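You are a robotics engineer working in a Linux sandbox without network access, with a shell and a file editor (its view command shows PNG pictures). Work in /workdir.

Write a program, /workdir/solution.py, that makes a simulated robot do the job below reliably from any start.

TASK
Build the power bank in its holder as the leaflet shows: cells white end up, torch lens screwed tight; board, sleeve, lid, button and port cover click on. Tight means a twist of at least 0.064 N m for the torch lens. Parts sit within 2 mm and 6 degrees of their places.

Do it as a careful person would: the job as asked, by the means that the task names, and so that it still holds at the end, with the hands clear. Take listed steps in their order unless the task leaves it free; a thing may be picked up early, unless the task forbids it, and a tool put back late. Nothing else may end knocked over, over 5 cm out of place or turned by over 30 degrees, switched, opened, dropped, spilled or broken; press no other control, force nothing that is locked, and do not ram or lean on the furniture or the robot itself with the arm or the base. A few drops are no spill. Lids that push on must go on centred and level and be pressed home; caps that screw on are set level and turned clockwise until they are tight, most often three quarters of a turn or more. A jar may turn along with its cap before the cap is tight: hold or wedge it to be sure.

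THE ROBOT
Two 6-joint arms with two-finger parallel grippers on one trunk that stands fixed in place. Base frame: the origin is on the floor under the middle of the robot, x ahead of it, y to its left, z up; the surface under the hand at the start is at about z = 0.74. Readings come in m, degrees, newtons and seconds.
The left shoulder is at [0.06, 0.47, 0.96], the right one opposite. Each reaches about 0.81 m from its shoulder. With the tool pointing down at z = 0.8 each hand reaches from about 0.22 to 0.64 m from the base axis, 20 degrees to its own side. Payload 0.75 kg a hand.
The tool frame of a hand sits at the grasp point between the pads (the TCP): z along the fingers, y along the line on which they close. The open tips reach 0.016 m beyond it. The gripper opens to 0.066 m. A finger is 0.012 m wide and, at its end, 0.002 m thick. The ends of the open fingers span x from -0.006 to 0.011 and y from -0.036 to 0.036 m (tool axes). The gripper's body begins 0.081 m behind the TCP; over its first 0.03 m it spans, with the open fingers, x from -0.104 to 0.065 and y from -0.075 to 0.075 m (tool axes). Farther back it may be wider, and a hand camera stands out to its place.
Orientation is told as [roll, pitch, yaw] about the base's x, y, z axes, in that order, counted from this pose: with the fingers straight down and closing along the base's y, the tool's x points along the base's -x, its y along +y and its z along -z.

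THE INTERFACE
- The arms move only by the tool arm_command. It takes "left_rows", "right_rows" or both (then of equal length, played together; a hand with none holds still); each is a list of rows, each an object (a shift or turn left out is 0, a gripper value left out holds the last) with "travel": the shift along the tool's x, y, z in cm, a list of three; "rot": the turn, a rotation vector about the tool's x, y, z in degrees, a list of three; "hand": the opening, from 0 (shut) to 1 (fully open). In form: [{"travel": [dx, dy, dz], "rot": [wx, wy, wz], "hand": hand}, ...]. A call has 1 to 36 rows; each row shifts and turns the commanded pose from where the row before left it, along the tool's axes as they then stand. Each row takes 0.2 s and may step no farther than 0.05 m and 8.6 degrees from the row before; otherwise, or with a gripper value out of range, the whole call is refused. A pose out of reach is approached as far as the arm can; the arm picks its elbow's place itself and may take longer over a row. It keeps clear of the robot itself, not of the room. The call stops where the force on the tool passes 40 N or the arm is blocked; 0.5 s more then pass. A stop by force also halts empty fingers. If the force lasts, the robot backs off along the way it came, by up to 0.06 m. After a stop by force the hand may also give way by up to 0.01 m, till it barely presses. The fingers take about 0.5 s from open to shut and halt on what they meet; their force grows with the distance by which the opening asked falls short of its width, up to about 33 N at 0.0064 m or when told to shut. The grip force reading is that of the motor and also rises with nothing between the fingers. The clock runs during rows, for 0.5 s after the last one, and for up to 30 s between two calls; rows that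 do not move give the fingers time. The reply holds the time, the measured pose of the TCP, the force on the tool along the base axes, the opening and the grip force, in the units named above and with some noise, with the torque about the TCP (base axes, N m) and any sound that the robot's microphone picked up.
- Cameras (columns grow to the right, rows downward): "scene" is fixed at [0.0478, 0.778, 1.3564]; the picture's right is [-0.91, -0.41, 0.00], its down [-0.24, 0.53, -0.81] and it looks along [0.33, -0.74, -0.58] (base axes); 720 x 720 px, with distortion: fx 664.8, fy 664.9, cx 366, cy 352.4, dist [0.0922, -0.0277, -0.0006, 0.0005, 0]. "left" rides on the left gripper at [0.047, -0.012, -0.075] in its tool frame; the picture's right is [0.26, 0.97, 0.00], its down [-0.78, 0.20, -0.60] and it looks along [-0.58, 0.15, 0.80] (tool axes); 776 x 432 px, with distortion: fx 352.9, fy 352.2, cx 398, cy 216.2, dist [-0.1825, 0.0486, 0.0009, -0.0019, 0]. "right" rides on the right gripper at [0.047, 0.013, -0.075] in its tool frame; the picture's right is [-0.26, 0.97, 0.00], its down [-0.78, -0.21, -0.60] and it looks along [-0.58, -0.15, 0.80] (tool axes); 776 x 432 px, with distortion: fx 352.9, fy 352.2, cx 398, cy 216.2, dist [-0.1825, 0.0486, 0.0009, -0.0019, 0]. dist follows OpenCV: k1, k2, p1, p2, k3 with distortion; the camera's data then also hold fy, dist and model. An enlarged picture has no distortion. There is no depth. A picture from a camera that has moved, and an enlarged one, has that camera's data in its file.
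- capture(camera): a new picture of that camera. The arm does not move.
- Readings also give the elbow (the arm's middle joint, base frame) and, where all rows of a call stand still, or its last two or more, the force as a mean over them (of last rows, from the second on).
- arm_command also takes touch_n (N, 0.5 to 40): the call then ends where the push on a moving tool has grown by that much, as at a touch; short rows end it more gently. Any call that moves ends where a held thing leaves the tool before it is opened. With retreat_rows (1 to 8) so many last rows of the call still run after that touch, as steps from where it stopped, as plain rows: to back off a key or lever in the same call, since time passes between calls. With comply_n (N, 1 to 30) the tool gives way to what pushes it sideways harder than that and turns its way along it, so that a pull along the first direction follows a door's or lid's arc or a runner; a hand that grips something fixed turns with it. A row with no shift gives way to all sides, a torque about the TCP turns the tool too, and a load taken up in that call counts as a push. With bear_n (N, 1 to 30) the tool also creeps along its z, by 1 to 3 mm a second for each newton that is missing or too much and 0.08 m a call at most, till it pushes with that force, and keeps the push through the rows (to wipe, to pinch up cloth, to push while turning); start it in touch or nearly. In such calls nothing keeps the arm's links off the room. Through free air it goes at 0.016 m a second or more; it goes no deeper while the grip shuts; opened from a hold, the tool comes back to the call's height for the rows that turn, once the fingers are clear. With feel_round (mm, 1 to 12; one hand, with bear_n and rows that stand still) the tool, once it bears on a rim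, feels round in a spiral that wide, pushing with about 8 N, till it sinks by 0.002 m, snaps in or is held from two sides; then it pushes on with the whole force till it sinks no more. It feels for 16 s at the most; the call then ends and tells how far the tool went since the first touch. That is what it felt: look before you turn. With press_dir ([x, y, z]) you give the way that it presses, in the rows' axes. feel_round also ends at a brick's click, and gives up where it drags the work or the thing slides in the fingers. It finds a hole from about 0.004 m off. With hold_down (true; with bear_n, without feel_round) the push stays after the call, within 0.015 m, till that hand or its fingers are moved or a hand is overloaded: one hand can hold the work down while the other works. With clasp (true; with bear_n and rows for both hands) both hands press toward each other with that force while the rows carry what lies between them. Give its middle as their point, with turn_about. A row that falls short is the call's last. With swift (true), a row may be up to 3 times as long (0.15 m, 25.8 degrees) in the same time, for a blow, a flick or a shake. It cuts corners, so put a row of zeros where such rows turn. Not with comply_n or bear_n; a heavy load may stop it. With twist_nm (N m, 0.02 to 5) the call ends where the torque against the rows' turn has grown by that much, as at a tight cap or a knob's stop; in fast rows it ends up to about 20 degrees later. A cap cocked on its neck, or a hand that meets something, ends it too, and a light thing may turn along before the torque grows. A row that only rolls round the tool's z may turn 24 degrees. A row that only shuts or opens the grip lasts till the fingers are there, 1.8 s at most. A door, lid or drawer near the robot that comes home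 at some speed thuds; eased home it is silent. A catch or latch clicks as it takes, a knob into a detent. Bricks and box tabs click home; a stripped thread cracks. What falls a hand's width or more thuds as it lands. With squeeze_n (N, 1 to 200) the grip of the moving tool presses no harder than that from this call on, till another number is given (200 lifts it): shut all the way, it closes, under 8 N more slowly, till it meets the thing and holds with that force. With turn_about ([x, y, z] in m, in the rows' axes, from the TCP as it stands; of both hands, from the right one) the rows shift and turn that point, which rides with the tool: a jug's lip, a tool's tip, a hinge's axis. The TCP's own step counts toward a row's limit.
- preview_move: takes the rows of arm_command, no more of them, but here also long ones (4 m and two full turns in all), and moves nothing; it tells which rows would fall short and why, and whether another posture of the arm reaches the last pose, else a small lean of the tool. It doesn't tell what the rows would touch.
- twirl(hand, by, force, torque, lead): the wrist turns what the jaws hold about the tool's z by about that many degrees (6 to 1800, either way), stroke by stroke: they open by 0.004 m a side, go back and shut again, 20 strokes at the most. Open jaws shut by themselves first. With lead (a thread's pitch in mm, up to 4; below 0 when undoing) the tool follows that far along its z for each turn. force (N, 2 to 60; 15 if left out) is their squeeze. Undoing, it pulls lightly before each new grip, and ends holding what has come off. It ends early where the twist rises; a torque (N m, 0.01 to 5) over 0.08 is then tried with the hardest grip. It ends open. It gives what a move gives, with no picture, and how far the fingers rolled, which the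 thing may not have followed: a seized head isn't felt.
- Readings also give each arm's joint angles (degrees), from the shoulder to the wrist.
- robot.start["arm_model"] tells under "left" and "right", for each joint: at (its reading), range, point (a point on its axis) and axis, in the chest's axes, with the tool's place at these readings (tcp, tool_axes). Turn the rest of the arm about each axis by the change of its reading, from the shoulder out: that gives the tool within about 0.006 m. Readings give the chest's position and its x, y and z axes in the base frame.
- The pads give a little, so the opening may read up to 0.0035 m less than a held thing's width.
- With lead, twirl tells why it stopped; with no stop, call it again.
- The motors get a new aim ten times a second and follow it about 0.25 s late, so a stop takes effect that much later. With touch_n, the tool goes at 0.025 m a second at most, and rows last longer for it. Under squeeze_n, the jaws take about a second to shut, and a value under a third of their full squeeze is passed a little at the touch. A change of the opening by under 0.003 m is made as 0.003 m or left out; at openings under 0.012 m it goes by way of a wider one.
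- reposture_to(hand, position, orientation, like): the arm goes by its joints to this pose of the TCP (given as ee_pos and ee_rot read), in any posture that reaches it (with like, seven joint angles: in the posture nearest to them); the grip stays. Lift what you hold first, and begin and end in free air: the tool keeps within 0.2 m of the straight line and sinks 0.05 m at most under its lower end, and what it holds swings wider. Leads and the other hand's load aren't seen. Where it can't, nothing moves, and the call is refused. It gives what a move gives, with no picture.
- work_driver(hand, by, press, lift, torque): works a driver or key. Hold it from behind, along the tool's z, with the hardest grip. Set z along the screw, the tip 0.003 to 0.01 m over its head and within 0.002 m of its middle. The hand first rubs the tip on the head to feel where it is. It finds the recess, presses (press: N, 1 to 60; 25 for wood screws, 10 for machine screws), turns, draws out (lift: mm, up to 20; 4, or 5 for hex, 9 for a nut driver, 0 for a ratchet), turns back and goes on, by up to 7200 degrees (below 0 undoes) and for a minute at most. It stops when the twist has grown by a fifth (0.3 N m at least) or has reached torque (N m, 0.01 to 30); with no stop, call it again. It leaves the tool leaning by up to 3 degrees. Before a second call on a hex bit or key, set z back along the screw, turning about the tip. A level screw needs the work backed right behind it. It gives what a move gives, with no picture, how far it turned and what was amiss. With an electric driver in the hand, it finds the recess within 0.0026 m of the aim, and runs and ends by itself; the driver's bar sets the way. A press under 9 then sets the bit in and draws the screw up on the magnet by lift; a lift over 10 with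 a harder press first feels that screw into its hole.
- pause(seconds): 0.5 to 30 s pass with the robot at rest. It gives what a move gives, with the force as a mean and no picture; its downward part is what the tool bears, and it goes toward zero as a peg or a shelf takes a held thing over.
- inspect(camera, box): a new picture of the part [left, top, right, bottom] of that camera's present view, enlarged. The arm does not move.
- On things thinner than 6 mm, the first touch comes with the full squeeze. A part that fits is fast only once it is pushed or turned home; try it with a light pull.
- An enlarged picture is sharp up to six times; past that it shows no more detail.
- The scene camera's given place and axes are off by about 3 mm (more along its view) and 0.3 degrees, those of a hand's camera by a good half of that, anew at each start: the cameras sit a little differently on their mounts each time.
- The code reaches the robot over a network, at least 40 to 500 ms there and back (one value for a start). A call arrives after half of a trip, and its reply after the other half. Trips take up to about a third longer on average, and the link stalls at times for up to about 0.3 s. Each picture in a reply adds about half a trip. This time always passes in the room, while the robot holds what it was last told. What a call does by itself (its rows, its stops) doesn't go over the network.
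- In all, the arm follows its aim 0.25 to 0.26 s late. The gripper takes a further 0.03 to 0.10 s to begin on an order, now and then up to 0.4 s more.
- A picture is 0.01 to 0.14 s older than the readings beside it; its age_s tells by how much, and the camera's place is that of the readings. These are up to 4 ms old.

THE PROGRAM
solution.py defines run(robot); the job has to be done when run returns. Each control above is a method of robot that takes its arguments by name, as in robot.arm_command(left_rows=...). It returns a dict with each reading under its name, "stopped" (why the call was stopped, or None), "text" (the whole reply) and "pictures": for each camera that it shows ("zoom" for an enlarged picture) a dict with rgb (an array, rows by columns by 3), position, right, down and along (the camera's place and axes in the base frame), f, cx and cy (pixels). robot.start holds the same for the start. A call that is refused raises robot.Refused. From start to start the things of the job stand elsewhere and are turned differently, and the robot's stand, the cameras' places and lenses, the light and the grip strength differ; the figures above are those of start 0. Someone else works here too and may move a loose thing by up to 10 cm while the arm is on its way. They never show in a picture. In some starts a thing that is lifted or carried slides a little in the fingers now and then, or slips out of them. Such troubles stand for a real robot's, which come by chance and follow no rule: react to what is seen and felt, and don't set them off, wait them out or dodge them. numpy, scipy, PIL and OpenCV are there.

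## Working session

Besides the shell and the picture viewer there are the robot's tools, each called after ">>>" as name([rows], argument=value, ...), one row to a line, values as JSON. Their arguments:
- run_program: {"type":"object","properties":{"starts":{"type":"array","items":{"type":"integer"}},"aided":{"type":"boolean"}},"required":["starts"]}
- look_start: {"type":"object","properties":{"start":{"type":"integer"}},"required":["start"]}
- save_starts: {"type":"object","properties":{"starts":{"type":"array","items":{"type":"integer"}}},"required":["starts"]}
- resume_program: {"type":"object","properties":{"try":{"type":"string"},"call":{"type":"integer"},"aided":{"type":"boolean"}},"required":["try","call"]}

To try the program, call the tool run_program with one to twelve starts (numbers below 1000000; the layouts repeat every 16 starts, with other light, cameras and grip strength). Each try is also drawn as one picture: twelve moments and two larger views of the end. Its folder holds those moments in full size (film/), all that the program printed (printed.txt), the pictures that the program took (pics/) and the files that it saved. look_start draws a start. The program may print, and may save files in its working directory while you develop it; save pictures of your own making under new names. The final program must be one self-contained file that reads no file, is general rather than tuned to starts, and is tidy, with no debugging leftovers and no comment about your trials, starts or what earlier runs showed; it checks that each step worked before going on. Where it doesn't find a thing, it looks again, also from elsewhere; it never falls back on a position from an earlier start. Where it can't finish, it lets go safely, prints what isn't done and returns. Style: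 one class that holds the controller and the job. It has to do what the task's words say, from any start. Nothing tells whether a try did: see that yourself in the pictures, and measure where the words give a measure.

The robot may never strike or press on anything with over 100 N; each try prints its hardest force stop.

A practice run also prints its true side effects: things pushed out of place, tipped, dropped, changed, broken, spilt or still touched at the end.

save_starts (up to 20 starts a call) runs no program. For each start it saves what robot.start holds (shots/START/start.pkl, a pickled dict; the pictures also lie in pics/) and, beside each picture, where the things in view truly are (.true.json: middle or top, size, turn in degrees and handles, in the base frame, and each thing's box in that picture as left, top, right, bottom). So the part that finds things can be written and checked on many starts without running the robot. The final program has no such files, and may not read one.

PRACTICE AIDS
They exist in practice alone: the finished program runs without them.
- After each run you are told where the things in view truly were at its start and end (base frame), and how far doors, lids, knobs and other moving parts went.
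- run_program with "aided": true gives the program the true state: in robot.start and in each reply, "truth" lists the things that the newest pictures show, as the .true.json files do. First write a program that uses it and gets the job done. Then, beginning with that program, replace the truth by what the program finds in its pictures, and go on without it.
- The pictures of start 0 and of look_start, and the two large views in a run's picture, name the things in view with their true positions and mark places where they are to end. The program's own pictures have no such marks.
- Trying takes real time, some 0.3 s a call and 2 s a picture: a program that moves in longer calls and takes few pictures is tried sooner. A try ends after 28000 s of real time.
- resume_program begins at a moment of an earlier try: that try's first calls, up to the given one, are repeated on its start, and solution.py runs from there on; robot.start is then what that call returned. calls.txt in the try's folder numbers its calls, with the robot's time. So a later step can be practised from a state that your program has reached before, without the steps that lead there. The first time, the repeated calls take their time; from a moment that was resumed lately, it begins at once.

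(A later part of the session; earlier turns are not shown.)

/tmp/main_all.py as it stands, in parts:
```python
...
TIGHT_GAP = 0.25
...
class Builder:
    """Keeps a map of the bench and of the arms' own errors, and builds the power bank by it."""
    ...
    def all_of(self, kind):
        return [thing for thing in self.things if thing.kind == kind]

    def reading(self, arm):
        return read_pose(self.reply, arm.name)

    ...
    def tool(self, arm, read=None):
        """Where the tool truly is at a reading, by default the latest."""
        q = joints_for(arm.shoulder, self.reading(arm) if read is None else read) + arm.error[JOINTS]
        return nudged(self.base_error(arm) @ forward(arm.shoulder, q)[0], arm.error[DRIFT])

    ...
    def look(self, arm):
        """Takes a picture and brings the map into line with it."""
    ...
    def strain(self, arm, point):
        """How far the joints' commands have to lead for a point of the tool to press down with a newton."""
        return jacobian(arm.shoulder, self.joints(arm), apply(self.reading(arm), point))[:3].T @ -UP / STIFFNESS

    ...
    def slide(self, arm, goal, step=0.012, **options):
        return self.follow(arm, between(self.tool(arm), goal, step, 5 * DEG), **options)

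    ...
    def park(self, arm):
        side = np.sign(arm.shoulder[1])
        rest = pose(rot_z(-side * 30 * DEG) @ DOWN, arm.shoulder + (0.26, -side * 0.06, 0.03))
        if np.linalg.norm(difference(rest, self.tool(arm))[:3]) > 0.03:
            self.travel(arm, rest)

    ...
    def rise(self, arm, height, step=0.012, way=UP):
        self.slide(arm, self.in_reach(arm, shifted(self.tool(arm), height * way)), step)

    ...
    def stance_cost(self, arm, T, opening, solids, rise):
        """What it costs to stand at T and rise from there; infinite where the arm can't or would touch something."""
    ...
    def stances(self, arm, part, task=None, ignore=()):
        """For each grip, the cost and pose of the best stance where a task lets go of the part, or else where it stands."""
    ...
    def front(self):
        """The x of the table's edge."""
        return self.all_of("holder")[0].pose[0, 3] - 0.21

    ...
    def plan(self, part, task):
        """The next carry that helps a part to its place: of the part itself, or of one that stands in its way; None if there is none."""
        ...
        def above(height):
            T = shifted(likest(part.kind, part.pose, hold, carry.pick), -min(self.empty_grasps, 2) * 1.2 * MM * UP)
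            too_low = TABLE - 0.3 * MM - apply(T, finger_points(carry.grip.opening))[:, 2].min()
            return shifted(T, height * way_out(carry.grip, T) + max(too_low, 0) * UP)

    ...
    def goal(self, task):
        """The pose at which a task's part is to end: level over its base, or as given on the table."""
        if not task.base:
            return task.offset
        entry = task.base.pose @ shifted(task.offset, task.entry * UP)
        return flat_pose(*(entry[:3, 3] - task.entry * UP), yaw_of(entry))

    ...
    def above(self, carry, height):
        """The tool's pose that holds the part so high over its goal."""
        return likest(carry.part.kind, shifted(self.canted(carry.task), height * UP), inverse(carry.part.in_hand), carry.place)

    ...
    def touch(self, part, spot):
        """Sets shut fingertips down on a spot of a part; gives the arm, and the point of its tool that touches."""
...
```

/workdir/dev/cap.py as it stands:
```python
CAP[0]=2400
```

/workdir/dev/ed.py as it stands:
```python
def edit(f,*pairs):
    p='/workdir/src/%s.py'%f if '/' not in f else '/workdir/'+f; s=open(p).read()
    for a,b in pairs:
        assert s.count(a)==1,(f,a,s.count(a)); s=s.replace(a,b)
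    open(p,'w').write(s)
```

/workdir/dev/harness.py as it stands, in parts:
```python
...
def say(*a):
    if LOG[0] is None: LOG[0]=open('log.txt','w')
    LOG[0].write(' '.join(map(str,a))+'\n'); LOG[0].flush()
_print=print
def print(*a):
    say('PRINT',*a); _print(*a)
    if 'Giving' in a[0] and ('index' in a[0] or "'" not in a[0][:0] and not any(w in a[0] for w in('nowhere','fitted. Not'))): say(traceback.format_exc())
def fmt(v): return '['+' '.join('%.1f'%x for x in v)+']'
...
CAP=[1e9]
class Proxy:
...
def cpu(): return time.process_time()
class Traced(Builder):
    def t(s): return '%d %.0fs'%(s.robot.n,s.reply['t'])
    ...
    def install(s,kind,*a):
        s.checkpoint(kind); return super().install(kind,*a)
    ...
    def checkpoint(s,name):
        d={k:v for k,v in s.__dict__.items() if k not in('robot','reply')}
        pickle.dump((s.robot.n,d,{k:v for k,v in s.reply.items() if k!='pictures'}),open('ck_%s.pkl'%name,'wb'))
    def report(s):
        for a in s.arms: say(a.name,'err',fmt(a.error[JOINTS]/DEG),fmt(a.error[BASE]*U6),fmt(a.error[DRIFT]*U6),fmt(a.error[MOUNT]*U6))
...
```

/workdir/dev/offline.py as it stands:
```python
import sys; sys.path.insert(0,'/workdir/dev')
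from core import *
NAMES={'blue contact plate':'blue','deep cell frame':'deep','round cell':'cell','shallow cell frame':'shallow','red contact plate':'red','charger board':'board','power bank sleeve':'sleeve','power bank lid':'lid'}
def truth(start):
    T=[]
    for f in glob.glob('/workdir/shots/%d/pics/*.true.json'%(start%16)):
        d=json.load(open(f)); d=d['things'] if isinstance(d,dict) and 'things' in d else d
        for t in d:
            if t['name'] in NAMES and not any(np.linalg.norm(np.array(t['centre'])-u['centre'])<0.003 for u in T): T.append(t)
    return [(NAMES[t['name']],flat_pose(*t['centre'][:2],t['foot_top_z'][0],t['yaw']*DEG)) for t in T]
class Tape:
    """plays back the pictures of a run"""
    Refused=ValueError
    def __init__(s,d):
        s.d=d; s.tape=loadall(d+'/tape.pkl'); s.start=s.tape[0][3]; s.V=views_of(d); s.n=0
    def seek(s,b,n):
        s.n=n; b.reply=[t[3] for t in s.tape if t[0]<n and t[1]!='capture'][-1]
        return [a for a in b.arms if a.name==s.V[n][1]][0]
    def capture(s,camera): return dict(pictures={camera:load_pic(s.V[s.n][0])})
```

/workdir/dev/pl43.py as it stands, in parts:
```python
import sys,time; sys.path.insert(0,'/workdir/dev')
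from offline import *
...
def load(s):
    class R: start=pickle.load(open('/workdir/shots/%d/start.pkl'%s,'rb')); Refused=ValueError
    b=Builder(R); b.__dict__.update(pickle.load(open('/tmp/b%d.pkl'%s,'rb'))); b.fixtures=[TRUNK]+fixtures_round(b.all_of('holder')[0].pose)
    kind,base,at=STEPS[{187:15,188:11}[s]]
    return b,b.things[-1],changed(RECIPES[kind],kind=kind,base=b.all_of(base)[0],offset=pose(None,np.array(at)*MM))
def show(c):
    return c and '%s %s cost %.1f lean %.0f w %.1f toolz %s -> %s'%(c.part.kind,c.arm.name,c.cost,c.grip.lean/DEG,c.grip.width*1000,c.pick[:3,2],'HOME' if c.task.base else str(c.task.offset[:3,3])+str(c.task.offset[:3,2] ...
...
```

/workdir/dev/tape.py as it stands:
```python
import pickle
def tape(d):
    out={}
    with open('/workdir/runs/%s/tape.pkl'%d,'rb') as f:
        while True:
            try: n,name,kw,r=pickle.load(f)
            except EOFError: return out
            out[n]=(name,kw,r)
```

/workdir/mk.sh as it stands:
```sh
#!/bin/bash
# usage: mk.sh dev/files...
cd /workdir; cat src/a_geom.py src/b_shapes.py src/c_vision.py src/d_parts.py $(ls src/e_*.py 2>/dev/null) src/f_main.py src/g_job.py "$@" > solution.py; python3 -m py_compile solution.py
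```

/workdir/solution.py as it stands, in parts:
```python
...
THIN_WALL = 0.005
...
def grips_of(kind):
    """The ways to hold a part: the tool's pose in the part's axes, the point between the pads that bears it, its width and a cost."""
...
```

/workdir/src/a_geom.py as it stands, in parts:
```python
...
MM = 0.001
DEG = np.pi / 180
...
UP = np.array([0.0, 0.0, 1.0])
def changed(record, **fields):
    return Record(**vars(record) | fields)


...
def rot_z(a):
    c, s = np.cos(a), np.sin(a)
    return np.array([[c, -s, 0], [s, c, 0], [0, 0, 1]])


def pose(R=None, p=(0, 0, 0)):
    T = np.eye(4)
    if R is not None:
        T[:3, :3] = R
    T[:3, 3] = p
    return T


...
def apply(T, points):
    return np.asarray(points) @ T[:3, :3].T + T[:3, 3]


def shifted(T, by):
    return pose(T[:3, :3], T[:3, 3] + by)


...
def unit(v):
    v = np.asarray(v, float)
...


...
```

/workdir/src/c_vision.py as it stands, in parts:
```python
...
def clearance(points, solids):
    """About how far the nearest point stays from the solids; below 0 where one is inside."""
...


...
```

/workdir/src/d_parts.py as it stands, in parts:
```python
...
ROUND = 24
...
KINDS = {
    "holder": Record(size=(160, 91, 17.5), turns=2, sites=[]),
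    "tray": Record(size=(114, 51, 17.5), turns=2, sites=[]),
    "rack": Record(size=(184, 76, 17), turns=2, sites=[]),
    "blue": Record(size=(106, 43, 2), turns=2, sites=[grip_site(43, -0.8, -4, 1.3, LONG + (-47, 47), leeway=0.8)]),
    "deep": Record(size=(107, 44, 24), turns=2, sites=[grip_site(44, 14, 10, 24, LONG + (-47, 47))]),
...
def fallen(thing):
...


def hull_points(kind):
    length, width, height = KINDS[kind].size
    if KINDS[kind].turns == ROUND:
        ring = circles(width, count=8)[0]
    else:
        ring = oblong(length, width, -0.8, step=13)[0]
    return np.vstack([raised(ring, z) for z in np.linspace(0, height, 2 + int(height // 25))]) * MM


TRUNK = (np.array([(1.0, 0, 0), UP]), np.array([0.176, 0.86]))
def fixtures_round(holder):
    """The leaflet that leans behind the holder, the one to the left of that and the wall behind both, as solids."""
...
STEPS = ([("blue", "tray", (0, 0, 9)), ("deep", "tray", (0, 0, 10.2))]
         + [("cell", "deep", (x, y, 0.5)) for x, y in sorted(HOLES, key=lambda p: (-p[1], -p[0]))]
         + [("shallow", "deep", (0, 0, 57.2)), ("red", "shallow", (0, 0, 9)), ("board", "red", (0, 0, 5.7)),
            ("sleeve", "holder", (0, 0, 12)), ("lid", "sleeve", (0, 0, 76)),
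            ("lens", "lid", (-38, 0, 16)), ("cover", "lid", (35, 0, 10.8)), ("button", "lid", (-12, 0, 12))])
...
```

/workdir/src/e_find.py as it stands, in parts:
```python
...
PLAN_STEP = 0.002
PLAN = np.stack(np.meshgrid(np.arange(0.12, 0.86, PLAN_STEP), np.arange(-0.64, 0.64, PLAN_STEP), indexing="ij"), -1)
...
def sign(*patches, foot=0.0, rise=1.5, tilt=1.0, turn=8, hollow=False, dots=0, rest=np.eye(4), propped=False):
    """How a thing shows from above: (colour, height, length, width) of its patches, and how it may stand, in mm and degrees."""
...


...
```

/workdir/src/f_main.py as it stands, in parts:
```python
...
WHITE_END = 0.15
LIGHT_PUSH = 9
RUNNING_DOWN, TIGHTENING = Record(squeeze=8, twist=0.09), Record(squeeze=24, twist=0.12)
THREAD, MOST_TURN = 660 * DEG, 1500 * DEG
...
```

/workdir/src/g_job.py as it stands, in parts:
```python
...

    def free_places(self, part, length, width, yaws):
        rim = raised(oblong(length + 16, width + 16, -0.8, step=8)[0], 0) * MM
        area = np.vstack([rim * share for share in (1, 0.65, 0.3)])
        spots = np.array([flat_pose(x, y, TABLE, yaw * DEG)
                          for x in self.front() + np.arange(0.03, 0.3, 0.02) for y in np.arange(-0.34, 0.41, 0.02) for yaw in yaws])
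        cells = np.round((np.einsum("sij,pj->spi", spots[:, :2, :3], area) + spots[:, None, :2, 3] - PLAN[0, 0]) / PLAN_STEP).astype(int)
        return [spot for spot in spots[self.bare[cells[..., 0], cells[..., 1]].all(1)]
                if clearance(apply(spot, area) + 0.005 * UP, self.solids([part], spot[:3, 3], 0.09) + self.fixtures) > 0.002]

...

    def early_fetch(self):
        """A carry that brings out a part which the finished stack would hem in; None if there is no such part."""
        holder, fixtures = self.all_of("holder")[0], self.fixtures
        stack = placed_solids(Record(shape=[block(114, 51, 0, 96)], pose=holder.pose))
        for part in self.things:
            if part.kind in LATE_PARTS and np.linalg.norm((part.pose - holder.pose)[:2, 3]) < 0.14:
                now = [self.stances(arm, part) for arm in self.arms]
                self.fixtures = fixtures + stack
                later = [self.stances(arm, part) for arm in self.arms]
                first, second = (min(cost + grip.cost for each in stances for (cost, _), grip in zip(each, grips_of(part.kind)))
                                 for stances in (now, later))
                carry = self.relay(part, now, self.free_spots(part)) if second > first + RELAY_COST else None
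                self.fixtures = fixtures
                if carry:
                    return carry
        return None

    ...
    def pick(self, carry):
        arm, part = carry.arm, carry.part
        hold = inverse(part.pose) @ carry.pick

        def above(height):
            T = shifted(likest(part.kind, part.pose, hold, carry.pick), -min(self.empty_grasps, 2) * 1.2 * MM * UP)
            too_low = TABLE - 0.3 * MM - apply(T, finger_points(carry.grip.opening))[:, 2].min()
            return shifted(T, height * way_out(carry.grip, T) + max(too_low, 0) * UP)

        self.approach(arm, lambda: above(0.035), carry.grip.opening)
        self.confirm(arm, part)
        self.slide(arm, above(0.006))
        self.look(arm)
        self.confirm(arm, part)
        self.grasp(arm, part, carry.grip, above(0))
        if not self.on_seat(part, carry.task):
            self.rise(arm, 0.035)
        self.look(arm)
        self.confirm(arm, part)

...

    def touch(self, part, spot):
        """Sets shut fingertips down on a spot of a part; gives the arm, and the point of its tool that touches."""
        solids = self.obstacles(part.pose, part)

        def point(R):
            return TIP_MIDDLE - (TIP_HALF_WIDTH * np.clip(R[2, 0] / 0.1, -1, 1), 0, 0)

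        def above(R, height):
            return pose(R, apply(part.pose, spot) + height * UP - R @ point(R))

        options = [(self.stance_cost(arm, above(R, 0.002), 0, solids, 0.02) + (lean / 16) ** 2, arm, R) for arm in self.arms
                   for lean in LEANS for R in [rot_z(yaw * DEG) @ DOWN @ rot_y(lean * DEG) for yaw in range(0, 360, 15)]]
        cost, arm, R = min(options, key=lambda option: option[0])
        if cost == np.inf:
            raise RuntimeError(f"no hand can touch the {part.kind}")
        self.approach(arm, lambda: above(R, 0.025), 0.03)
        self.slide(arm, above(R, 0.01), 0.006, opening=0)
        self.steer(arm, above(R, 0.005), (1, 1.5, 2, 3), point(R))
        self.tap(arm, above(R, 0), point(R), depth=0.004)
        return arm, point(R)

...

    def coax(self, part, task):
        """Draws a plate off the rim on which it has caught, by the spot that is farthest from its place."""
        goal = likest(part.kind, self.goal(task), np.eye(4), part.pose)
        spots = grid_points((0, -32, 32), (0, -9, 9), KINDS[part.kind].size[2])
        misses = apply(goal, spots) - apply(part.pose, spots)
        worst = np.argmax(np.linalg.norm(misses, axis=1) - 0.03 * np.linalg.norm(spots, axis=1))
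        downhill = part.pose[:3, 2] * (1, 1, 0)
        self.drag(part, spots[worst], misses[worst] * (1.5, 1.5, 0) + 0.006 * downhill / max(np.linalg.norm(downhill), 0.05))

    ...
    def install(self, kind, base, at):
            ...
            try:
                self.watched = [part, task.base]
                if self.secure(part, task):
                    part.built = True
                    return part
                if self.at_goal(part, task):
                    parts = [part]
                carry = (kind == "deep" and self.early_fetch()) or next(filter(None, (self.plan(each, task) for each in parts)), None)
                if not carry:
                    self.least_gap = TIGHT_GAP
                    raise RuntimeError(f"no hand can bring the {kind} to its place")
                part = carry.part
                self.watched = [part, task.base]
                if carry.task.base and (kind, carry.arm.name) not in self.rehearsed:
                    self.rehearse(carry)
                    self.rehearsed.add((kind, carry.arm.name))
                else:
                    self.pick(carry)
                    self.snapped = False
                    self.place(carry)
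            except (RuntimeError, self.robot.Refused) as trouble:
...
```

```bash
cd /workdir && cp -r src old/src_0755 && grep -n "^Record\|import" src/a_geom.py | head -20; grep -n "^PLAN" src/*.py; python3 - <<'E'
import sys; sys.path.insert(0,'/workdir/dev')
from ed import edit
edit('d_parts',('''def hull_points(kind):''','''def crown(part):
    """The middle of whichever side of a part is uppermost, in the part's axes."""
    half, up = np.array(KINDS[part.kind].size) * MM / 2, part.pose[2, :3]
    side = np.round(up / np.abs(up).max() * 0.501)
    if KINDS[part.kind].turns == ROUND and not side[2]:
        side = unit(up * (1, 1, 0))
    return half * (side + UP)


def hull_points(kind):'''))
edit('g_job',
('''        cells = np.round((np.einsum("sij,pj->spi", spots[:, :2, :3], area) + spots[:, None, :2, 3] - PLAN[0, 0]) / PLAN_STEP).astype(int)
        return [spot for spot in spots[self.bare[cells[..., 0], cells[..., 1]].all(1)]
''','''        return [spot for spot in spots[self.is_bare(np.einsum("sij,pj->spi", spots[:, :2, :3], area) + spots[:, None, :2, 3]).all(1)]
'''),
('''    def free_places(self, part, length, width, yaws):''','''    def is_bare(self, points):
        """Whether the table has been seen bare under each point."""
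        cells = np.clip(np.round((points[..., :2] - PLAN[0, 0]) / PLAN_STEP).astype(int), 0, np.subtract(self.bare.shape, 1))
        return self.bare[cells[..., 0], cells[..., 1]]

    def free_places(self, part, length, width, yaws):'''),
('''    def early_fetch(self):''','''    def way_into_reach(self, part):
        """The shift over the table, short and as free as may be, after which a hand could take a part; None if there is none."""
        hull, solids, best = apply(part.pose, hull_points(part.kind)), self.solids([part]) + self.fixtures, (np.inf, None)
        for way in [rot_z(angle * DEG) @ (length, 0, 0) for length in (0.04, 0.08, 0.12, 0.16) for angle in range(0, 360, 20)]:
            swept = np.vstack([hull + share * way for share in (0.25, 0.5, 0.75, 1)])
            rolling = (KINDS[part.kind].turns == ROUND) * np.linalg.norm(np.cross(unit(way), part.pose[:3, 2]))
            cost = np.linalg.norm(way) / 0.04 + 12 * (np.mean(~self.is_bare(swept)) + rolling) - min(clearance(swept, solids), 0) / 0.003
            if cost < best[0] and swept[:, 0].min() > min(self.front() + 0.03, hull[:, 0].min()):
                moved = changed(part, pose=shifted(part.pose, way))
                cost += min(stance[0] for arm in self.arms for stance in self.stances(arm, moved, None, [part]))
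                best = min(best, (cost, way), key=lambda each: each[0])
        return best[1]

    def early_fetch(self):'''),
('''        self.slide(arm, above(0.006))
        self.look(arm)
''','''        if self.slide(arm, above(0.006)):
            raise RuntimeError(f"the {arm.name} hand is blocked")
        self.look(arm)
'''),
('''    def touch(self, part, spot):
        """Sets shut fingertips down on a spot of a part; gives the arm, and the point of its tool that touches."""
''','''    def touch(self, part, spot, by=0.0):
        """Sets shut fingertips down on a spot of a part, free to shift by so much; gives the arm, and the point that touches."""
'''),
('''        options = [(self.stance_cost(arm, above(R, 0.002), 0, solids, 0.02) + (lean / 16) ** 2, arm, R) for arm in self.arms
''','''        def cost_of(arm, R):
            return max(self.stance_cost(arm, shifted(above(R, 0.002), share * by), 0, solids, 0.02) for share in {0, np.any(by)})

        options = [(cost_of(arm, R) + (lean / 16) ** 2, arm, R) for arm in self.arms
'''),
('''    def coax(self, part, task):''','''    def draw_out(self, part):
        """Draws a fallen part that no hand can take toward a place at which one can."""
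        if (way := self.way_into_reach(part)) is not None:
            way *= min(LONGEST_DRAW / np.linalg.norm(way), 1)
            arm, point = self.touch(part, crown(part), way)
            self.slide(arm, shifted(self.tool(arm), way), 0.004, lead=DRAWING_PUSH * self.strain(arm, point))
            self.rise(arm, 0.04, 0.006)
            part.pose = shifted(part.pose, way)

    def coax(self, part, task):'''),
('''                if not carry:
                    self.least_gap = TIGHT_GAP
''','''                if not carry:
                    if fallen(part) and self.least_gap == TIGHT_GAP:
                        self.draw_out(part)
                    self.least_gap = TIGHT_GAP
'''))
edit('f_main',('LIGHT_PUSH = 9\n','LIGHT_PUSH, DRAWING_PUSH = 9, 7\nLONGEST_DRAW = 0.08\n'))
E
cat > /tmp/t.py <<'E'
import sys; sys.path.insert(0,'/workdir/dev')
from pl43 import *
for s in (187,188):
    b,part,task=load(s); b.least_gap=0.25; c0=time.process_time(); w=b.way_into_reach(part); print(w*1000,crown(part)*1000,apply(part.pose,crown(part))*1000,time.process_time()-c0)
    class Stop(Exception): pass
    def approach(arm,goal,o): print(arm.name,goal()); raise Stop
    b.approach=approach
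    try: b.draw_out(part)
    except Stop: pass
    part.pose=shifted(part.pose,w); print(show(b.plan(part,task)))
E
python3 /tmp/t.py
```

```text
7:import re
8:from contextlib import suppress
9:from functools import cache
10:from types import SimpleNamespace as Record
12:import cv2
13:import numpy as np
14:from scipy.ndimage import map_coordinates, uniform_filter
15:from scipy.spatial.transform import Rotation
src/e_find.py:6:PLAN_STEP = 0.002
src/e_find.py:7:PLAN = np.stack(np.meshgrid(np.arange(0.12, 0.86, PLAN_STEP), np.arange(-0.64, 0.64, PLAN_STEP), indexing="ij"), -1)
[-80.   0.   0.] [ 0.  25.5 41. ] [ 657.95 -110.18  798.52] 1.3788937209999999
right [[-0.73 -0.5   0.46  0.66]
 [-0.42  0.87  0.26 -0.11]
 [-0.53  0.   -0.85  0.84]
 [ 0.    0.    0.    1.  ]]
sleeve left cost 17.7 lean 32 w 1.6 toolz [ 0.29 -0.79 -0.53] -> [0.48 0.26 0.74][0. 0. 1.]
[ 20.   -34.64   0.  ] [ 9.   0.  32.5] [639.27 477.08 756.54] 0.44976337599999994
left [[ 0.65  0.71  0.29  0.64]
 [ 0.65 -0.71  0.29  0.47]
 [ 0.41  0.   -0.91  0.8 ]
 [ 0.    0.    0.    1.  ]]
cell left cost 24.8 lean -90 w 18.0 toolz [ 0.23  0.12 -0.97] -> [0.42 0.21 0.75][0. 1. 0.]
```

```bash
cd /workdir && python3 - <<'E'
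import sys; sys.path.insert(0,'/workdir/dev')
from ed import edit
edit('d_parts',('    side = np.round(up / np.abs(up).max() * 0.501)\n','    side = np.sign(up) * (np.arange(3) == np.abs(up).argmax())\n'))
edit('g_job',('shifted(above(R, 0.002), share * by), 0, solids, 0.02) for share in {0, np.any(by)})','shifted(above(R, 0.002), shift), 0, solids, 0.02) for shift in (STILL, by))'),('def touch(self, part, spot, by=0.0):','def touch(self, part, spot, by=STILL):'))
edit('f_main',('LONGEST_DRAW = 0.08\n','STILL, LONGEST_DRAW = np.zeros(3), 0.08\n'))
E
cp /tmp/b187.pkl /tmp/b188.pkl dev/; cat > dev/res43.py <<'E'
def run(robot):
    S=187 if np.linalg.norm(np.array(robot.start['t'])-1011)<40 else 188
    start=pickle.load(open('/workdir/shots/%d/start.pkl'%S,'rb'))
    anchor=Builder.anchor; Builder.anchor=lambda *a:None
    s=Traced(Record(start=start)); Builder.anchor=anchor
    s.__dict__.update(pickle.load(open('/workdir/dev/b%d.pkl'%S,'rb'))); s.robot=Proxy(robot); s.reply=robot.start
    s.fixtures=[TRUNK]+fixtures_round(s.all_of('holder')[0].pose)
    for arm in s.arms: arm.aim=s.reading(arm); s.anchor(arm)
    CAP[0]=robot.start['t']+700
    try: s.install(*STEPS[{187:15,188:11}[S]]); print('done')
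    except Exception: say(traceback.format_exc()); _print('FAILED at',s.t())
    for arm in s.arms: s.park(arm)
    s.checkpoint('end'); s.report(); say(s.t(),'END cpu %.0f'%cpu())
E
./mk.sh dev/harness.py dev/res43.py; tail -2 runs/043_start187/calls.txt
```

```text
584 1004.3 s reposture_to
585 1011.2 s arm_command
```

>>> resume_program(try="043_start187", call=585)

```text
start 187: the program ran to its end; ended at 1658 s after 303 calls; force stops 0; side effects: none; picture: runs/045_start187/film.png
truly, at the start (base frame, m): blue contact plate middle [0.45, -0.025, 0.752], turned -90.0 degrees; deep cell frame middle [0.489, 0.168, 0.752], turned 115.0 degrees; round cell middle [0.645, 0.394, 0.776], turned -104.0 degrees; round cell middle [0.637, 0.359, 0.776], turned -104.0 degrees; round cell middle [0.628, 0.324, 0.776], turned -104.0 degrees; round cell middle [0.619, 0.289, 0.776], turned -104.0 degrees; round cell middle [0.61, 0.254, 0.776], turned -104.0 degrees; round cell middle [0.499, 0.491, 0.772], turned -122.0 degrees; round cell middle [0.458, 0.315, 0.772], turned -57.0 degrees; round cell middle [0.591, 0.334, 0.776], turned -104.0 degrees; round cell middle [0.582, 0.299, 0.776], turned -104.0 degrees; round cell middle [0.573, 0.264, 0.776], turned -104.0 degrees; shallow cell frame middle [0.452, -0.274, 0.746], turned -62.0 degrees; red contact plate middle [0.538, -0.025, 0.756], turned -90.0 degrees; charger board middle [0.44, -0.149, 0.747], turned -60.0 degrees; power bank sleeve middle [0.719, -0.163, 0.781], turned -177.0 degrees
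truly, at the end (base frame, m): shallow cell frame middle [0.578, 0.151, 0.813], turned -90.0 degrees; red contact plate middle [0.578, 0.151, 0.821], turned -90.0 degrees; charger board middle [0.578, 0.151, 0.829], turned -91.0 degrees; power bank sleeve middle [0.578, 0.15, 0.793], turned 90.0 degrees; power bank lid middle [0.541, -0.256, 0.751], turned -57.0 degrees; power button middle [0.497, 0.339, 0.745], turned -86.0 degrees; port cover middle [0.389, 0.07, 0.744], turned -22.0 degrees; torch lens middle [0.484, 0.393, 0.746], turned -75.0 degrees; mended phone middle [0.478, -0.385, 0.748], turned -86.0 degrees; return box left front ear middle [0.479, -0.475, 0.741], turned to -0.0 degrees (shut 90.0, open 0.0); return box inner wall middle [0.428, -0.61, 0.741], turned to -0.0 degrees (shut 90.0, open 0.0); return box wall top middle [0.454, -0.61, 0.741], turned to -0.0 degrees (shut 90.0, open 0.0); return box left side middle [0.566, -0.475, 0.741], turned to 0.0 degrees (shut 90.0, open 0.0); return box front wall middle [0.481, -0.61, 0.741], turned to -0.0 degrees (shut 90.0, open 0.0); travel charger middle [0.608, -0.385, 0.751], turned -98.0 degrees; cell rack middle [0.596, 0.333, 0.749], turned -107.0 degrees
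truly, parts that move: return box left front ear turns from 90 (shut) to 0 (open) degrees: -0 at the start, -0 to -0 on the way, -0 at the end; return box inner wall turns from 90 (shut) to 0 (open) degrees: -0 at the start, -0 to -0 on the way, -0 at the end; return box wall top turns from 90 (shut) to 0 (open) degrees: -0 at the start, -0 to -0 on the way, -0 at the end; return box left side turns from 90 (shut) to 0 (open) degrees: 0 at the start, 0 to 0 on the way, 0 at the end; return box front wall turns from 90 (shut) to 0 (open) degrees: -0 at the start, -0 to -0 on the way, -0 at the end
Trying again: no hand can bring the sleeve to its place.
Trying again: no hand can bring the sleeve to its place.
Trying again: no hand can bring the sleeve to its place.
Trying again: no hand can bring the sleeve to its place.
Trying again: no hand can bring the sleeve to its place.
Trying again: no hand can bring the sleeve to its place.
Trying again: the sleeve isn't where it should be.
done
```

```bash
cd /workdir; grep -vE "^    [fp] |look|steer" runs/045_start187/log.txt | cut -c1-200 | head -70; python3 - <<'E'
import sys; sys.path.insert(0,'/workdir/dev')
from tape import tape
import numpy as np
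t=tape('045_start187')
for n,(name,kw,r) in t.items():
    if name=='arm_command' and n<150:
        rows=kw.get('right_rows') or kw.get('left_rows'); h='right' if 'right_rows' in kw else 'left'
        if r[h+'_width']<0.004: print(n,h,len(rows),np.round(np.array(r[h+'_ee_pos'])*1000,1),r[h+'_ee_rot'],r[h+'_ft_force'])
E
ls -la --time-style=full-iso runs/045_start187/*.pkl runs/044*/ | cut -c30-140 | head -30
```

```text
2 1013s PLAN sleeve [672.0 -148.6 772.9] axis [-0.42  0.91  0.01] NONE cpu 1.2
PRINT Trying again: no hand can bring the sleeve to its place.
2 1013s ROUND sleeve [672.0 -148.6 772.9] axis [-0.42  0.91  0.01]
11 1033s FOUND [672.4 -148.7 773.0] axis [-0.42  0.91  0.01] cpu 1
11 1033s PLAN sleeve [672.4 -148.7 773.0] axis [-0.42  0.91  0.01] NONE cpu 1.2
PRINT Trying again: no hand can bring the sleeve to its place.
20 1056s ROUND sleeve [597.2 -176.0 773.1] axis [-0.42  0.91  0.01]
35 1083s FOUND [675.9 -167.0 765.9] axis [-0.46  0.89  0.05] cpu 13
35 1083s PLAN sleeve [675.9 -167.0 765.9] axis [-0.46  0.89  0.05] NONE cpu 1.2
PRINT Trying again: no hand can bring the sleeve to its place.
44 1119s ROUND sleeve [601.0 -194.4 765.9] axis [-0.46  0.89  0.05]
59 1146s FOUND [680.4 -173.3 766.0] axis [-0.53  0.85  0.05] cpu 13
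59 1146s PLAN sleeve [680.4 -173.3 766.0] axis [-0.53  0.85  0.05] NONE cpu 1.3
PRINT Trying again: no hand can bring the sleeve to its place.
68 1182s ROUND sleeve [605.4 -200.7 765.9] axis [-0.53  0.85  0.05]
83 1209s FOUND [681.6 -185.1 765.5] axis [-0.57  0.82  0.04] cpu 13
83 1209s PLAN sleeve [681.6 -185.1 765.5] axis [-0.57  0.82  0.04] NONE cpu 1.2
PRINT Trying again: no hand can bring the sleeve to its place.
92 1245s ROUND sleeve [620.3 -236.7 765.6] axis [-0.57  0.82  0.04]
107 1274s FOUND [660.1 -201.9 765.8] axis [-0.55  0.84 -0.01] cpu 11
107 1274s PLAN sleeve [660.1 -201.9 765.8] axis [-0.55  0.84 -0.01] NONE cpu 1.1
PRINT Trying again: no hand can bring the sleeve to its place.
116 1306s ROUND sleeve [580.1 -201.8 765.8] axis [-0.55  0.84 -0.01]
131 1344s FOUND [627.1 -203.2 765.6] axis [-0.54  0.84 -0.01] cpu 12
131 1344s PLAN sleeve [627.1 -203.2 765.6] axis [-0.54  0.84 -0.01] right relay [463.1 120.0 740.0 0.0 0.0 0.0] cost 29.0 lean 48 at [56.2 -10.0 72.7] cpu 1.3
142 1373s attach sleeve width 1.0 33.2
   ! 146 ['stopped in row 6 (right hand): the held thing left the tool; the commanded pose is now the measured one']
PRINT Trying again: the sleeve isn't where it should be.
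159 1395s ROUND sleeve [463.1 120.0 740.0 0.0 0.0 0.0]
177 1444s NOT FOUND  cpu 12
224 1512s SURVEY deep[581 146] blue[578 144] red[582 147] holder[583 145] shallow[580 146] rack[616 324] lid[ 588 -225] board[582 147] cell[591 104] cell[591 125] cell[592 146] cell[592 167] cell[592 
224 1512s PLAN sleeve [573.2 -160.4 739.8 -0.1 0.0 171.1] right relay [462.9 120.0 740.0 0.0 0.0 60.0] cost 13.1 lean -32 at [-15.0 -0.0 73.4] cpu 1.1
231 1531s attach sleeve width 50.5 32.5
244 1549s REL sleeve [-0.4 1.4 -0.2 0.1 0.1 0.2] 
244 1549s PLAN sleeve [461.5 120.4 739.8 -0.1 0.2 60.2] left direct cost 2.1 lean 32 at [-0.0 -0.0 73.4] cpu 0.4
250 1570s PLAN sleeve [459.4 120.2 740.2 -0.2 0.2 60.1] left direct cost 2.2 lean 32 at [-0.0 -0.0 73.4] cpu 0.4
258 1586s attach sleeve width 50.5 33.0
   push 9
   push 32
   ! 296 ['heard: snap']
300 1646s REL sleeve [-0.4 -0.2 0.3 0.2 -0.1 -0.4] snapped
300 1646s SEC sleeve True [-0.4 -0.2 0.3 0.2 -0.1 -0.4]
PRINT done
left err [-0.2 -0.1 -0.2 -0.9 -0.9 1.0] [3.7 -0.9 -0.3 -0.1 0.2 -0.0] [0.3 -0.1 0.3 -0.0 -0.1 -0.0] [-0.2 1.4 -0.7 0.2 -0.2 -0.0]
right err [-0.1 0.4 -0.1 -1.2 -0.2 0.3] [0.6 -0.4 1.6 -0.1 -0.2 -0.0] [-0.3 0.0 -0.0 -0.0 0.0 0.0] [0.1 -0.5 -0.3 0.2 -0.3 0.2]
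303 1658s END cpu 111
15 right 4 [ 653.1 -107.3  823.8] [1.1, -31.4, 29.8] [2.4, 1.6, 1.0]
16 right 6 [ 653.8 -106.3  820.9] [1.2, -31.9, 29.7] [1.7, 0.7, 0.9]
17 right 6 [ 654.7 -105.5  818.2] [1.4, -32.0, 29.6] [-6.9, -3.6, 5.6]
18 right 22 [ 577.5 -132.2  816.6] [1.2, -31.7, 29.6] [3.9, 2.5, 4.3]
19 right 8 [ 576.2 -132.1  855.1] [1.3, -31.5, 29.5] [-0.1, 0.3, -1.6]
20 right 4 [ 575.1 -133.3  887.4] [1.3, -31.3, 29.5] [0.1, 0.7, -2.7]
39 right 5 [ 653.3 -128.   819.2] [1.2, -31.6, 29.6] [0.8, 0.6, 1.2]
40 right 6 [ 653.2 -127.9  815.6] [1.2, -31.7, 29.7] [-1.9, -1.3, 1.6]
41 right 6 [ 654.8 -127.2  813.1] [1.3, -32.3, 29.6] [-4.8, -1.6, 4.8]
42 right 22 [ 579.4 -159.1  808.8] [1.0, -31.7, 29.3] [2.4, 1.0, 3.8]
43 right 8 [ 577.8 -159.6  846.4] [1.1, -31.5, 29.3] [0.2, 0.1, -2.0]
44 right 4 [ 576.2 -160.7  879.3] [1.1, -31.3, 29.3] [0.0, 0.2, -1.6]
63 right 5 [ 654.9 -136.4  821.2] [1.2, -31.7, 29.5] [1.3, -0.1, 1.3]
64 right 6 [ 656.  -136.3  816.7] [1.1, -32.0, 29.5] [-0.8, -0.1, 0.1]
65 right 6 [ 656.  -135.5  812.7] [1.3, -31.9, 29.3] [-6.5, -3.6, 6.0]
66 right 22 [ 582.9 -169.6  810. ] [1.0, -31.6, 29.0] [4.0, 1.3, 3.4]
67 right 8 [ 581.2 -169.3  847.2] [1.0, -31.1, 29.0] [0.6, 0.2, -1.9]
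68 right 4 [ 579.8 -170.6  879.7] [1.0, -30.6, 29.0] [-0.1, 0.5, -1.5]
87 right 5 [ 654.6 -148.8  821.7] [1.2, -31.9, 29.6] [0.6, 0.6, 1.4]
88 right 6 [ 655.6 -148.3  817.3] [1.2, -32.2, 29.7] [1.7, 1.6, 1.0]
89 right 6 [ 655.9 -149.1  812.6] [1.2, -32.0, 29.2] [-5.0, -1.5, 6.1]
90 right 21 [ 591.9 -197.2  811.2] [1.0, -31.7, 29.7] [3.6, 2.6, 4.2]
91 right 8 [ 590.3 -198.3  847.7] [1.1, -31.2, 29.6] [0.2, 0.8, -2.0]
92 right 4 [ 588.5 -199.2  879.6] [1.2, -30.8, 29.7] [0.1, 0.5, -2.7]
111 right 5 [ 635.8 -163.   819.6] [1.3, -23.9, 29.6] [1.5, -0.1, 1.5]
112 right 6 [ 636.4 -162.9  815.2] [1.2, -24.1, 29.6] [1.0, 0.6, 0.8]
113 right 6 [ 636.7 -162.8  810.4] [1.1, -24.1, 29.8] [-3.8, -2.2, 6.6]
114 right 21 [ 560.3 -168.6  810.5] [0.8, -24.2, 29.4] [6.8, 3.2, 3.5]
115 right 8 [ 558.3 -169.   848. ] [0.7, -23.7, 29.4] [0.2, 0.1, -3.3]
116 right 4 [ 556.7 -170.4  880.8] [0.6, -23.8, 29.4] [-0.5, -0.9, -2.4]
142 right 3 [ 530.7 -165.4  763.6] [-1.0, -40.8, -49.9] [-3.6, -3.0, 1.6]
143 right 4 [ 531.3 -165.7  796.5] [-1.1, -40.9, -49.6] [4.0, 4.0, -3.6]
146 right 27 [ 531.  -165.2  902.9] [-1.5, -40.6, -49.0] [1.7, 1.1, 1.3]
149 right 28 [402.  124.1 837.1] [-1.1, 48.8, -91.1] [1.0, 1.3, 1.1]
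402 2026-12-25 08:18:18.909523628 +0000 runs/045_start187/ck_end.pkl
316 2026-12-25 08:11:08.621261712 +0000 runs/045_start187/ck_none107.pkl
901 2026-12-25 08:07:06.309337768 +0000 runs/045_start187/ck_none11.pkl
544 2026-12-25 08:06:49.007206402 +0000 runs/045_start187/ck_none2.pkl
382 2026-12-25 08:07:59.636231630 +0000 runs/045_start187/ck_none35.pkl
381 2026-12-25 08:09:00.742207626 +0000 runs/045_start187/ck_none59.pkl
377 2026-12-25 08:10:05.467587021 +0000 runs/045_start187/ck_none83.pkl
949 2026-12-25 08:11:29.663426653 +0000 runs/045_start187/ck_round116.pkl
602 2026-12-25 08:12:57.380901963 +0000 runs/045_start187/ck_round159.pkl
539 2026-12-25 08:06:49.009898374 +0000 runs/045_start187/ck_round2.pkl
609 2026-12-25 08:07:25.915173911 +0000 runs/045_start187/ck_round20.pkl
557 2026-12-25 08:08:24.752722665 +0000 runs/045_start187/ck_round44.pkl
562 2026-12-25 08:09:24.928431507 +0000 runs/045_start187/ck_round68.pkl
557 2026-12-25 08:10:30.462327599 +0000 runs/045_start187/ck_round92.pkl
523 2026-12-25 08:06:47.769440697 +0000 runs/045_start187/ck_sleeve.pkl
022 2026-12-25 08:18:18.906537126 +0000 runs/045_start187/tape.pkl
460 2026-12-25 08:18:10.756453686 +0000 runs/045_start187/views.pklls: cannot access 'runs/044*/': No such file or directory
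```

View /workdir/runs/045_start187/film.png

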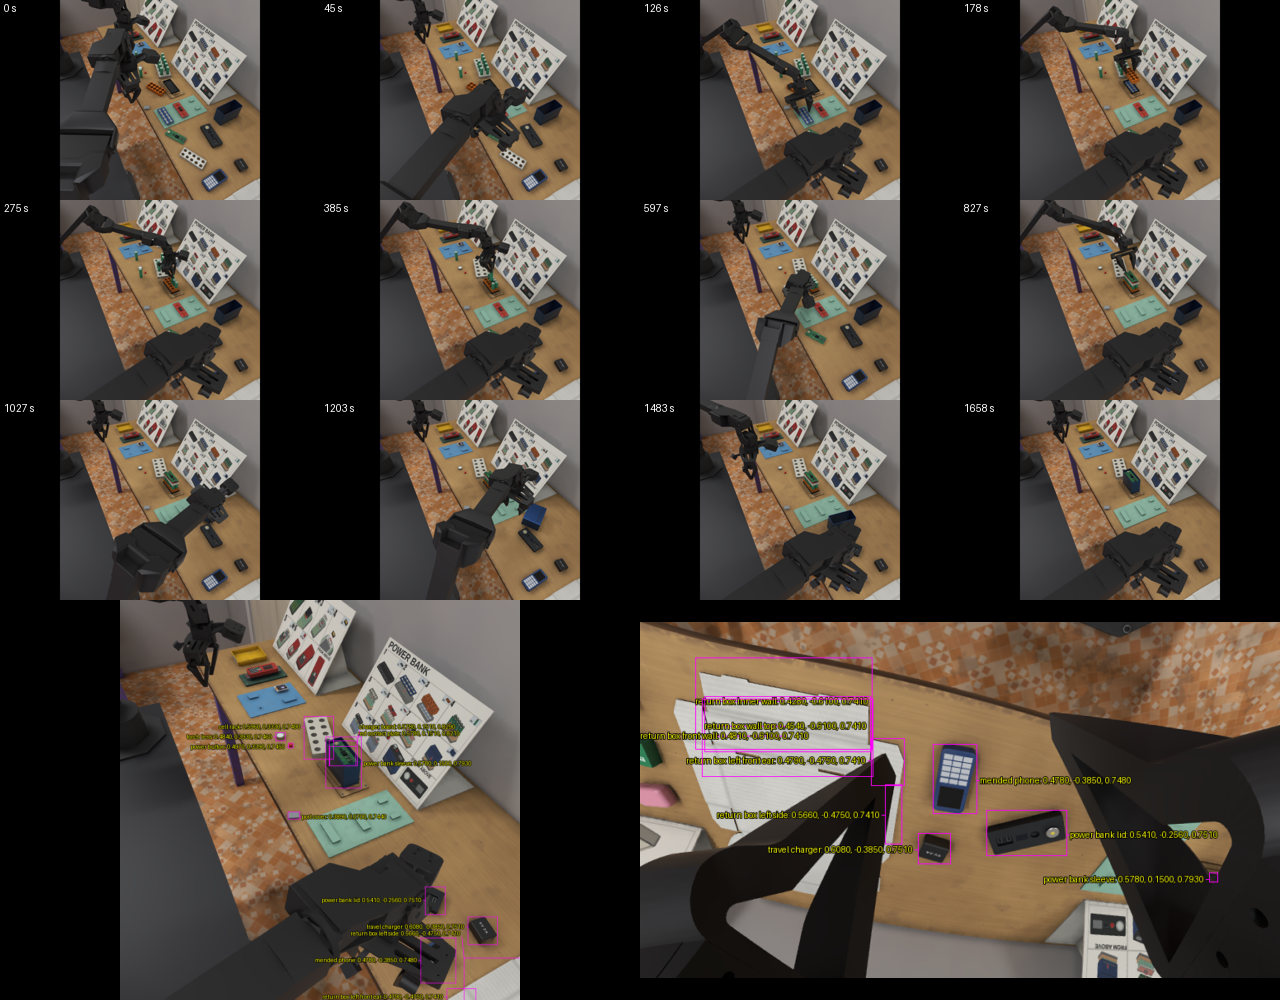

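```bash
cd /workdir && python3 - <<'E'
import sys; sys.path.insert(0,'/workdir/dev')
from ed import edit
edit('f_main',('''            if opening is None and self.reply[arm.name + "_width"] < arm.width - 0.0038:
''','''            gone = arm.grip.width < THIN_WALL and "left the tool" in self.reply["text"]
            if opening is None and (gone or self.reply[arm.name + "_width"] < arm.width - 0.0038):
'''),
('''                caught = self.reply[arm.name + "_width"] > 0.0003 and''','''                caught = not gone and self.reply[arm.name + "_width"] > 0.0003 and'''),
('MOST_TIME = 3300\n','MOST_TIME, MOST_TROUBLES = 3300, 12\n'))
edit('g_job',('(troubles := troubles + 1) > 7 or','(troubles := troubles + 1) > MOST_TROUBLES or'),('''1.0, 0
        for _ in range(24):''','''1.0, 0
        for _ in range(30):'''))
E
cat > /tmp/t2.py <<'E'
import sys; sys.path.insert(0,'/workdir/dev')
from offline import *
Builder.anchor=lambda *a:None
seen=set()
for d in sorted(glob.glob('/workdir/runs/041_*')+glob.glob('/workdir/runs/039_*'))[::-1]:
    L=int(d[-3:])%16
    if L in seen or L%2!=int(sys.argv[1]): continue
    seen.add(L)
    class R: start=pickle.load(open('/workdir/shots/%d/start.pkl'%L,'rb')); Refused=ValueError
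    b=Builder(R); b.__dict__.update(pickle.load(open(d+'/ck_blue.pkl','rb'))[1]); old=b.fixtures; h=b.all_of('holder')[0].pose; new=[TRUNK]+fixtures_round(h)
    out=[]
    for t in b.things:
        if t.kind in('holder','rack','tray') or t.pose[1,3]-h[1,3]<0.2: continue
        c=[]
        for f in (old,new):
            b.fixtures=f; c.append(min(s[0]+g.cost for s,g in zip(b.stances(b.arms[0],t),grips_of(t.kind)) if g.precise))
        if abs(c[0]-c[1])>0.2 or c[1]==np.inf: out.append('%s %s %.1f->%.1f'%(t.kind,fmt((t.pose-h)[:2,3]*1000),*c))
    print(L,out,flush=True)
E
(python3 /tmp/t2.py 0 > /tmp/o0 2>&1 & sleep 1; python3 /tmp/t2.py 1 > /tmp/o1 2>&1; wait); cat /tmp/o0 /tmp/o1; ./mk.sh dev/harness.py dev/cap.py; timeout 100 python3 dev/dry.py 11 | tail -6 | cut -c1-160; ./mk.sh; md5sum solution.py; awk 'length>135' solution.py | wc -l; diff old/final_0620.py solution.py
```

```text
10 []
8 []
6 []
4 []
2 []
0 []
14 []
12 []
11 []
9 []
7 []
5 []
3 []
1 []
15 []
13 []
728 994s SEC button True [0.0 0.0 0.0 0.0 0.0 0.0]
PRINT The power bank is built.
left err [0.0 0.0 0.0 0.0 0.0 0.0] [0.0 0.0 0.0 0.0 0.0 0.0] [0.0 0.0 0.0 0.0 0.0 0.0] [0.0 0.0 0.0 0.0 0.0 0.0]
right err [0.0 0.0 0.0 0.0 0.0 0.0] [0.0 0.0 0.0 0.0 0.0 0.0] [0.0 0.0 0.0 0.0 0.0 0.0] [0.0 0.0 0.0 0.0 0.0 0.0]
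730 1001s END cpu 30

5f672725be90a04bef50d3f14865bf12  solution.py
10
833a834,842
> def crown(part):
>     """The middle of whichever side of a part is uppermost, in the part's axes."""
>     half, up = np.array(KINDS[part.kind].size) * MM / 2, part.pose[2, :3]
>     side = np.sign(up) * (np.arange(3) == np.abs(up).argmax())
>     if KINDS[part.kind].turns == ROUND and not side[2]:
>         side = unit(up * (1, 1, 0))
>     return half * (side + UP)
> 
> 
847c856
<     """The leaflet that leans behind the holder and the wall behind that, as solids."""
---
>     """The leaflet that leans behind the holder, the one to the left of that and the wall behind both, as solids."""
849,850c858,860
<     leaflet = Record(kind="solid", normals=np.array([rot_y(30 * DEG) @ (-1, 0, 0), (0, 1, 0), (0, -1, 0), UP]),
<                      offsets=np.array([-0.114 * np.cos(30 * DEG), 0.218, 0.218, 0.27]))
---
>     leaflets = [Record(kind="solid", normals=np.array([rot_y(30 * DEG) @ (-1, 0, 0), (0, 1, 0), (0, -1, 0), UP]),
>                        offsets=np.array([-0.114 * np.cos(30 * DEG), left, -right, 0.27]))
>                 for left, right in ((0.218, -0.218), (0.83, 0.41))]
852c862
<     return placed_solids(Record(shape=[leaflet, wall], pose=facing))
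---
>     return placed_solids(Record(shape=leaflets + [wall], pose=facing))
1095c1105,1106
< LIGHT_PUSH = 9
---
> LIGHT_PUSH, DRAWING_PUSH = 9, 7
> STILL, LONGEST_DRAW = np.zeros(3), 0.08
1098c1109
< MOST_TIME = 3300
---
> MOST_TIME, MOST_TROUBLES = 3300, 12
1637,1638c1648,1650
<             if opening is None and self.reply[arm.name + "_width"] < arm.width - 0.0038:
<                 caught = self.reply[arm.name + "_width"] > 0.0003 and self.reply[arm.name + "_gripper_force"] > 10
---
>             gone = arm.grip.width < THIN_WALL and "left the tool" in self.reply["text"]
>             if opening is None and (gone or self.reply[arm.name + "_width"] < arm.width - 0.0038):
>                 caught = not gone and self.reply[arm.name + "_width"] > 0.0003 and self.reply[arm.name + "_gripper_force"] > 10
1827a1840,1844
>     def is_bare(self, points):
>         """Whether the table has been seen bare under each point."""
>         cells = np.clip(np.round((points[..., :2] - PLAN[0, 0]) / PLAN_STEP).astype(int), 0, np.subtract(self.bare.shape, 1))
>         return self.bare[cells[..., 0], cells[..., 1]]
> 
1833,1834c1850
<         cells = np.round((np.einsum("sij,pj->spi", spots[:, :2, :3], area) + spots[:, None, :2, 3] - PLAN[0, 0]) / PLAN_STEP).astype(int)
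<         return [spot for spot in spots[self.bare[cells[..., 0], cells[..., 1]].all(1)]
---
>         return [spot for spot in spots[self.is_bare(np.einsum("sij,pj->spi", spots[:, :2, :3], area) + spots[:, None, :2, 3]).all(1)]
1915a1932,1944
>     def way_into_reach(self, part):
>         """The shift over the table, short and as free as may be, after which a hand could take a part; None if there is none."""
>         hull, solids, best = apply(part.pose, hull_points(part.kind)), self.solids([part]) + self.fixtures, (np.inf, None)
>         for way in [rot_z(angle * DEG) @ (length, 0, 0) for length in (0.04, 0.08, 0.12, 0.16) for angle in range(0, 360, 20)]:
>             swept = np.vstack([hull + share * way for share in (0.25, 0.5, 0.75, 1)])
>             rolling = (KINDS[part.kind].turns == ROUND) * np.linalg.norm(np.cross(unit(way), part.pose[:3, 2]))
>             cost = np.linalg.norm(way) / 0.04 + 12 * (np.mean(~self.is_bare(swept)) + rolling) - min(clearance(swept, solids), 0) / 0.003
>             if cost < best[0] and swept[:, 0].min() > min(self.front() + 0.03, hull[:, 0].min()):
>                 moved = changed(part, pose=shifted(part.pose, way))
>                 cost += min(stance[0] for arm in self.arms for stance in self.stances(arm, moved, None, [part]))
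>                 best = min(best, (cost, way), key=lambda each: each[0])
>         return best[1]
> 
2013c2042,2043
<         self.slide(arm, above(0.006))
---
>         if self.slide(arm, above(0.006)):
>             raise RuntimeError(f"the {arm.name} hand is blocked")
2204,2205c2234,2235
<     def touch(self, part, spot):
<         """Sets shut fingertips down on a spot of a part; gives the arm, and the point of its tool that touches."""
---
>     def touch(self, part, spot, by=STILL):
>         """Sets shut fingertips down on a spot of a part, free to shift by so much; gives the arm, and the point that touches."""
2214c2244,2247
<         options = [(self.stance_cost(arm, above(R, 0.002), 0, solids, 0.02) + (lean / 16) ** 2, arm, R) for arm in self.arms
---
>         def cost_of(arm, R):
>             return max(self.stance_cost(arm, shifted(above(R, 0.002), shift), 0, solids, 0.02) for shift in (STILL, by))
> 
>         options = [(cost_of(arm, R) + (lean / 16) ** 2, arm, R) for arm in self.arms
2244a2278,2286
>     def draw_out(self, part):
>         """Draws a fallen part that no hand can take toward a place at which one can."""
>         if (way := self.way_into_reach(part)) is not None:
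>             way *= min(LONGEST_DRAW / np.linalg.norm(way), 1)
>             arm, point = self.touch(part, crown(part), way)
>             self.slide(arm, shifted(self.tool(arm), way), 0.004, lead=DRAWING_PUSH * self.strain(arm, point))
>             self.rise(arm, 0.04, 0.006)
>             part.pose = shifted(part.pose, way)
> 
2382c2424
<         for _ in range(24):
---
>         for _ in range(30):
2393a2436,2437
>                     if fallen(part) and self.least_gap == TIGHT_GAP:
>                         self.draw_out(part)
2409c2453
<                 if (troubles := troubles + 1) > 7 or self.reply["t"] > MOST_TIME:
---
>                 if (troubles := troubles + 1) > MOST_TROUBLES or self.reply["t"] > MOST_TIME:
```

```bash
cd /workdir && cat runs/03[6-9]_*/log.txt runs/04[01]_*/log.txt | grep -o "stopped[^']*" | sed 's/[0-9.]\+/N/g' | sort | uniq -c | sort -rn | head; cp solution.py old/final_0822.py; rm -rf old/src_0822; cp -r src old/src_0822; python3 -m pyflakes solution.py 2>&1 | head -5
```

```text
    113 stopped in row N (left hand): the torque grew by the amount asked; the commanded pose is now the measured one
     20 stopped in row N (left hand): the held thing left the tool; the commanded pose is now the measured one
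     15 stopped in row N (left hand): the force on the tool passed its limit at N N (the readings are from after the 
     13 stopped in row N (right hand): the held thing left the tool; the commanded pose is now the measured one
     13 stopped in row N (right hand): the force on the tool passed its limit at N N (the readings are from after the
     11 stopped in row N (right hand): the torque grew by the amount asked; the commanded pose is now the measured one
      3 stopped in row N (left hand): the force on the tool passed its limit at N N (the readings are from after the
python3.13: No module named pyflakes
```

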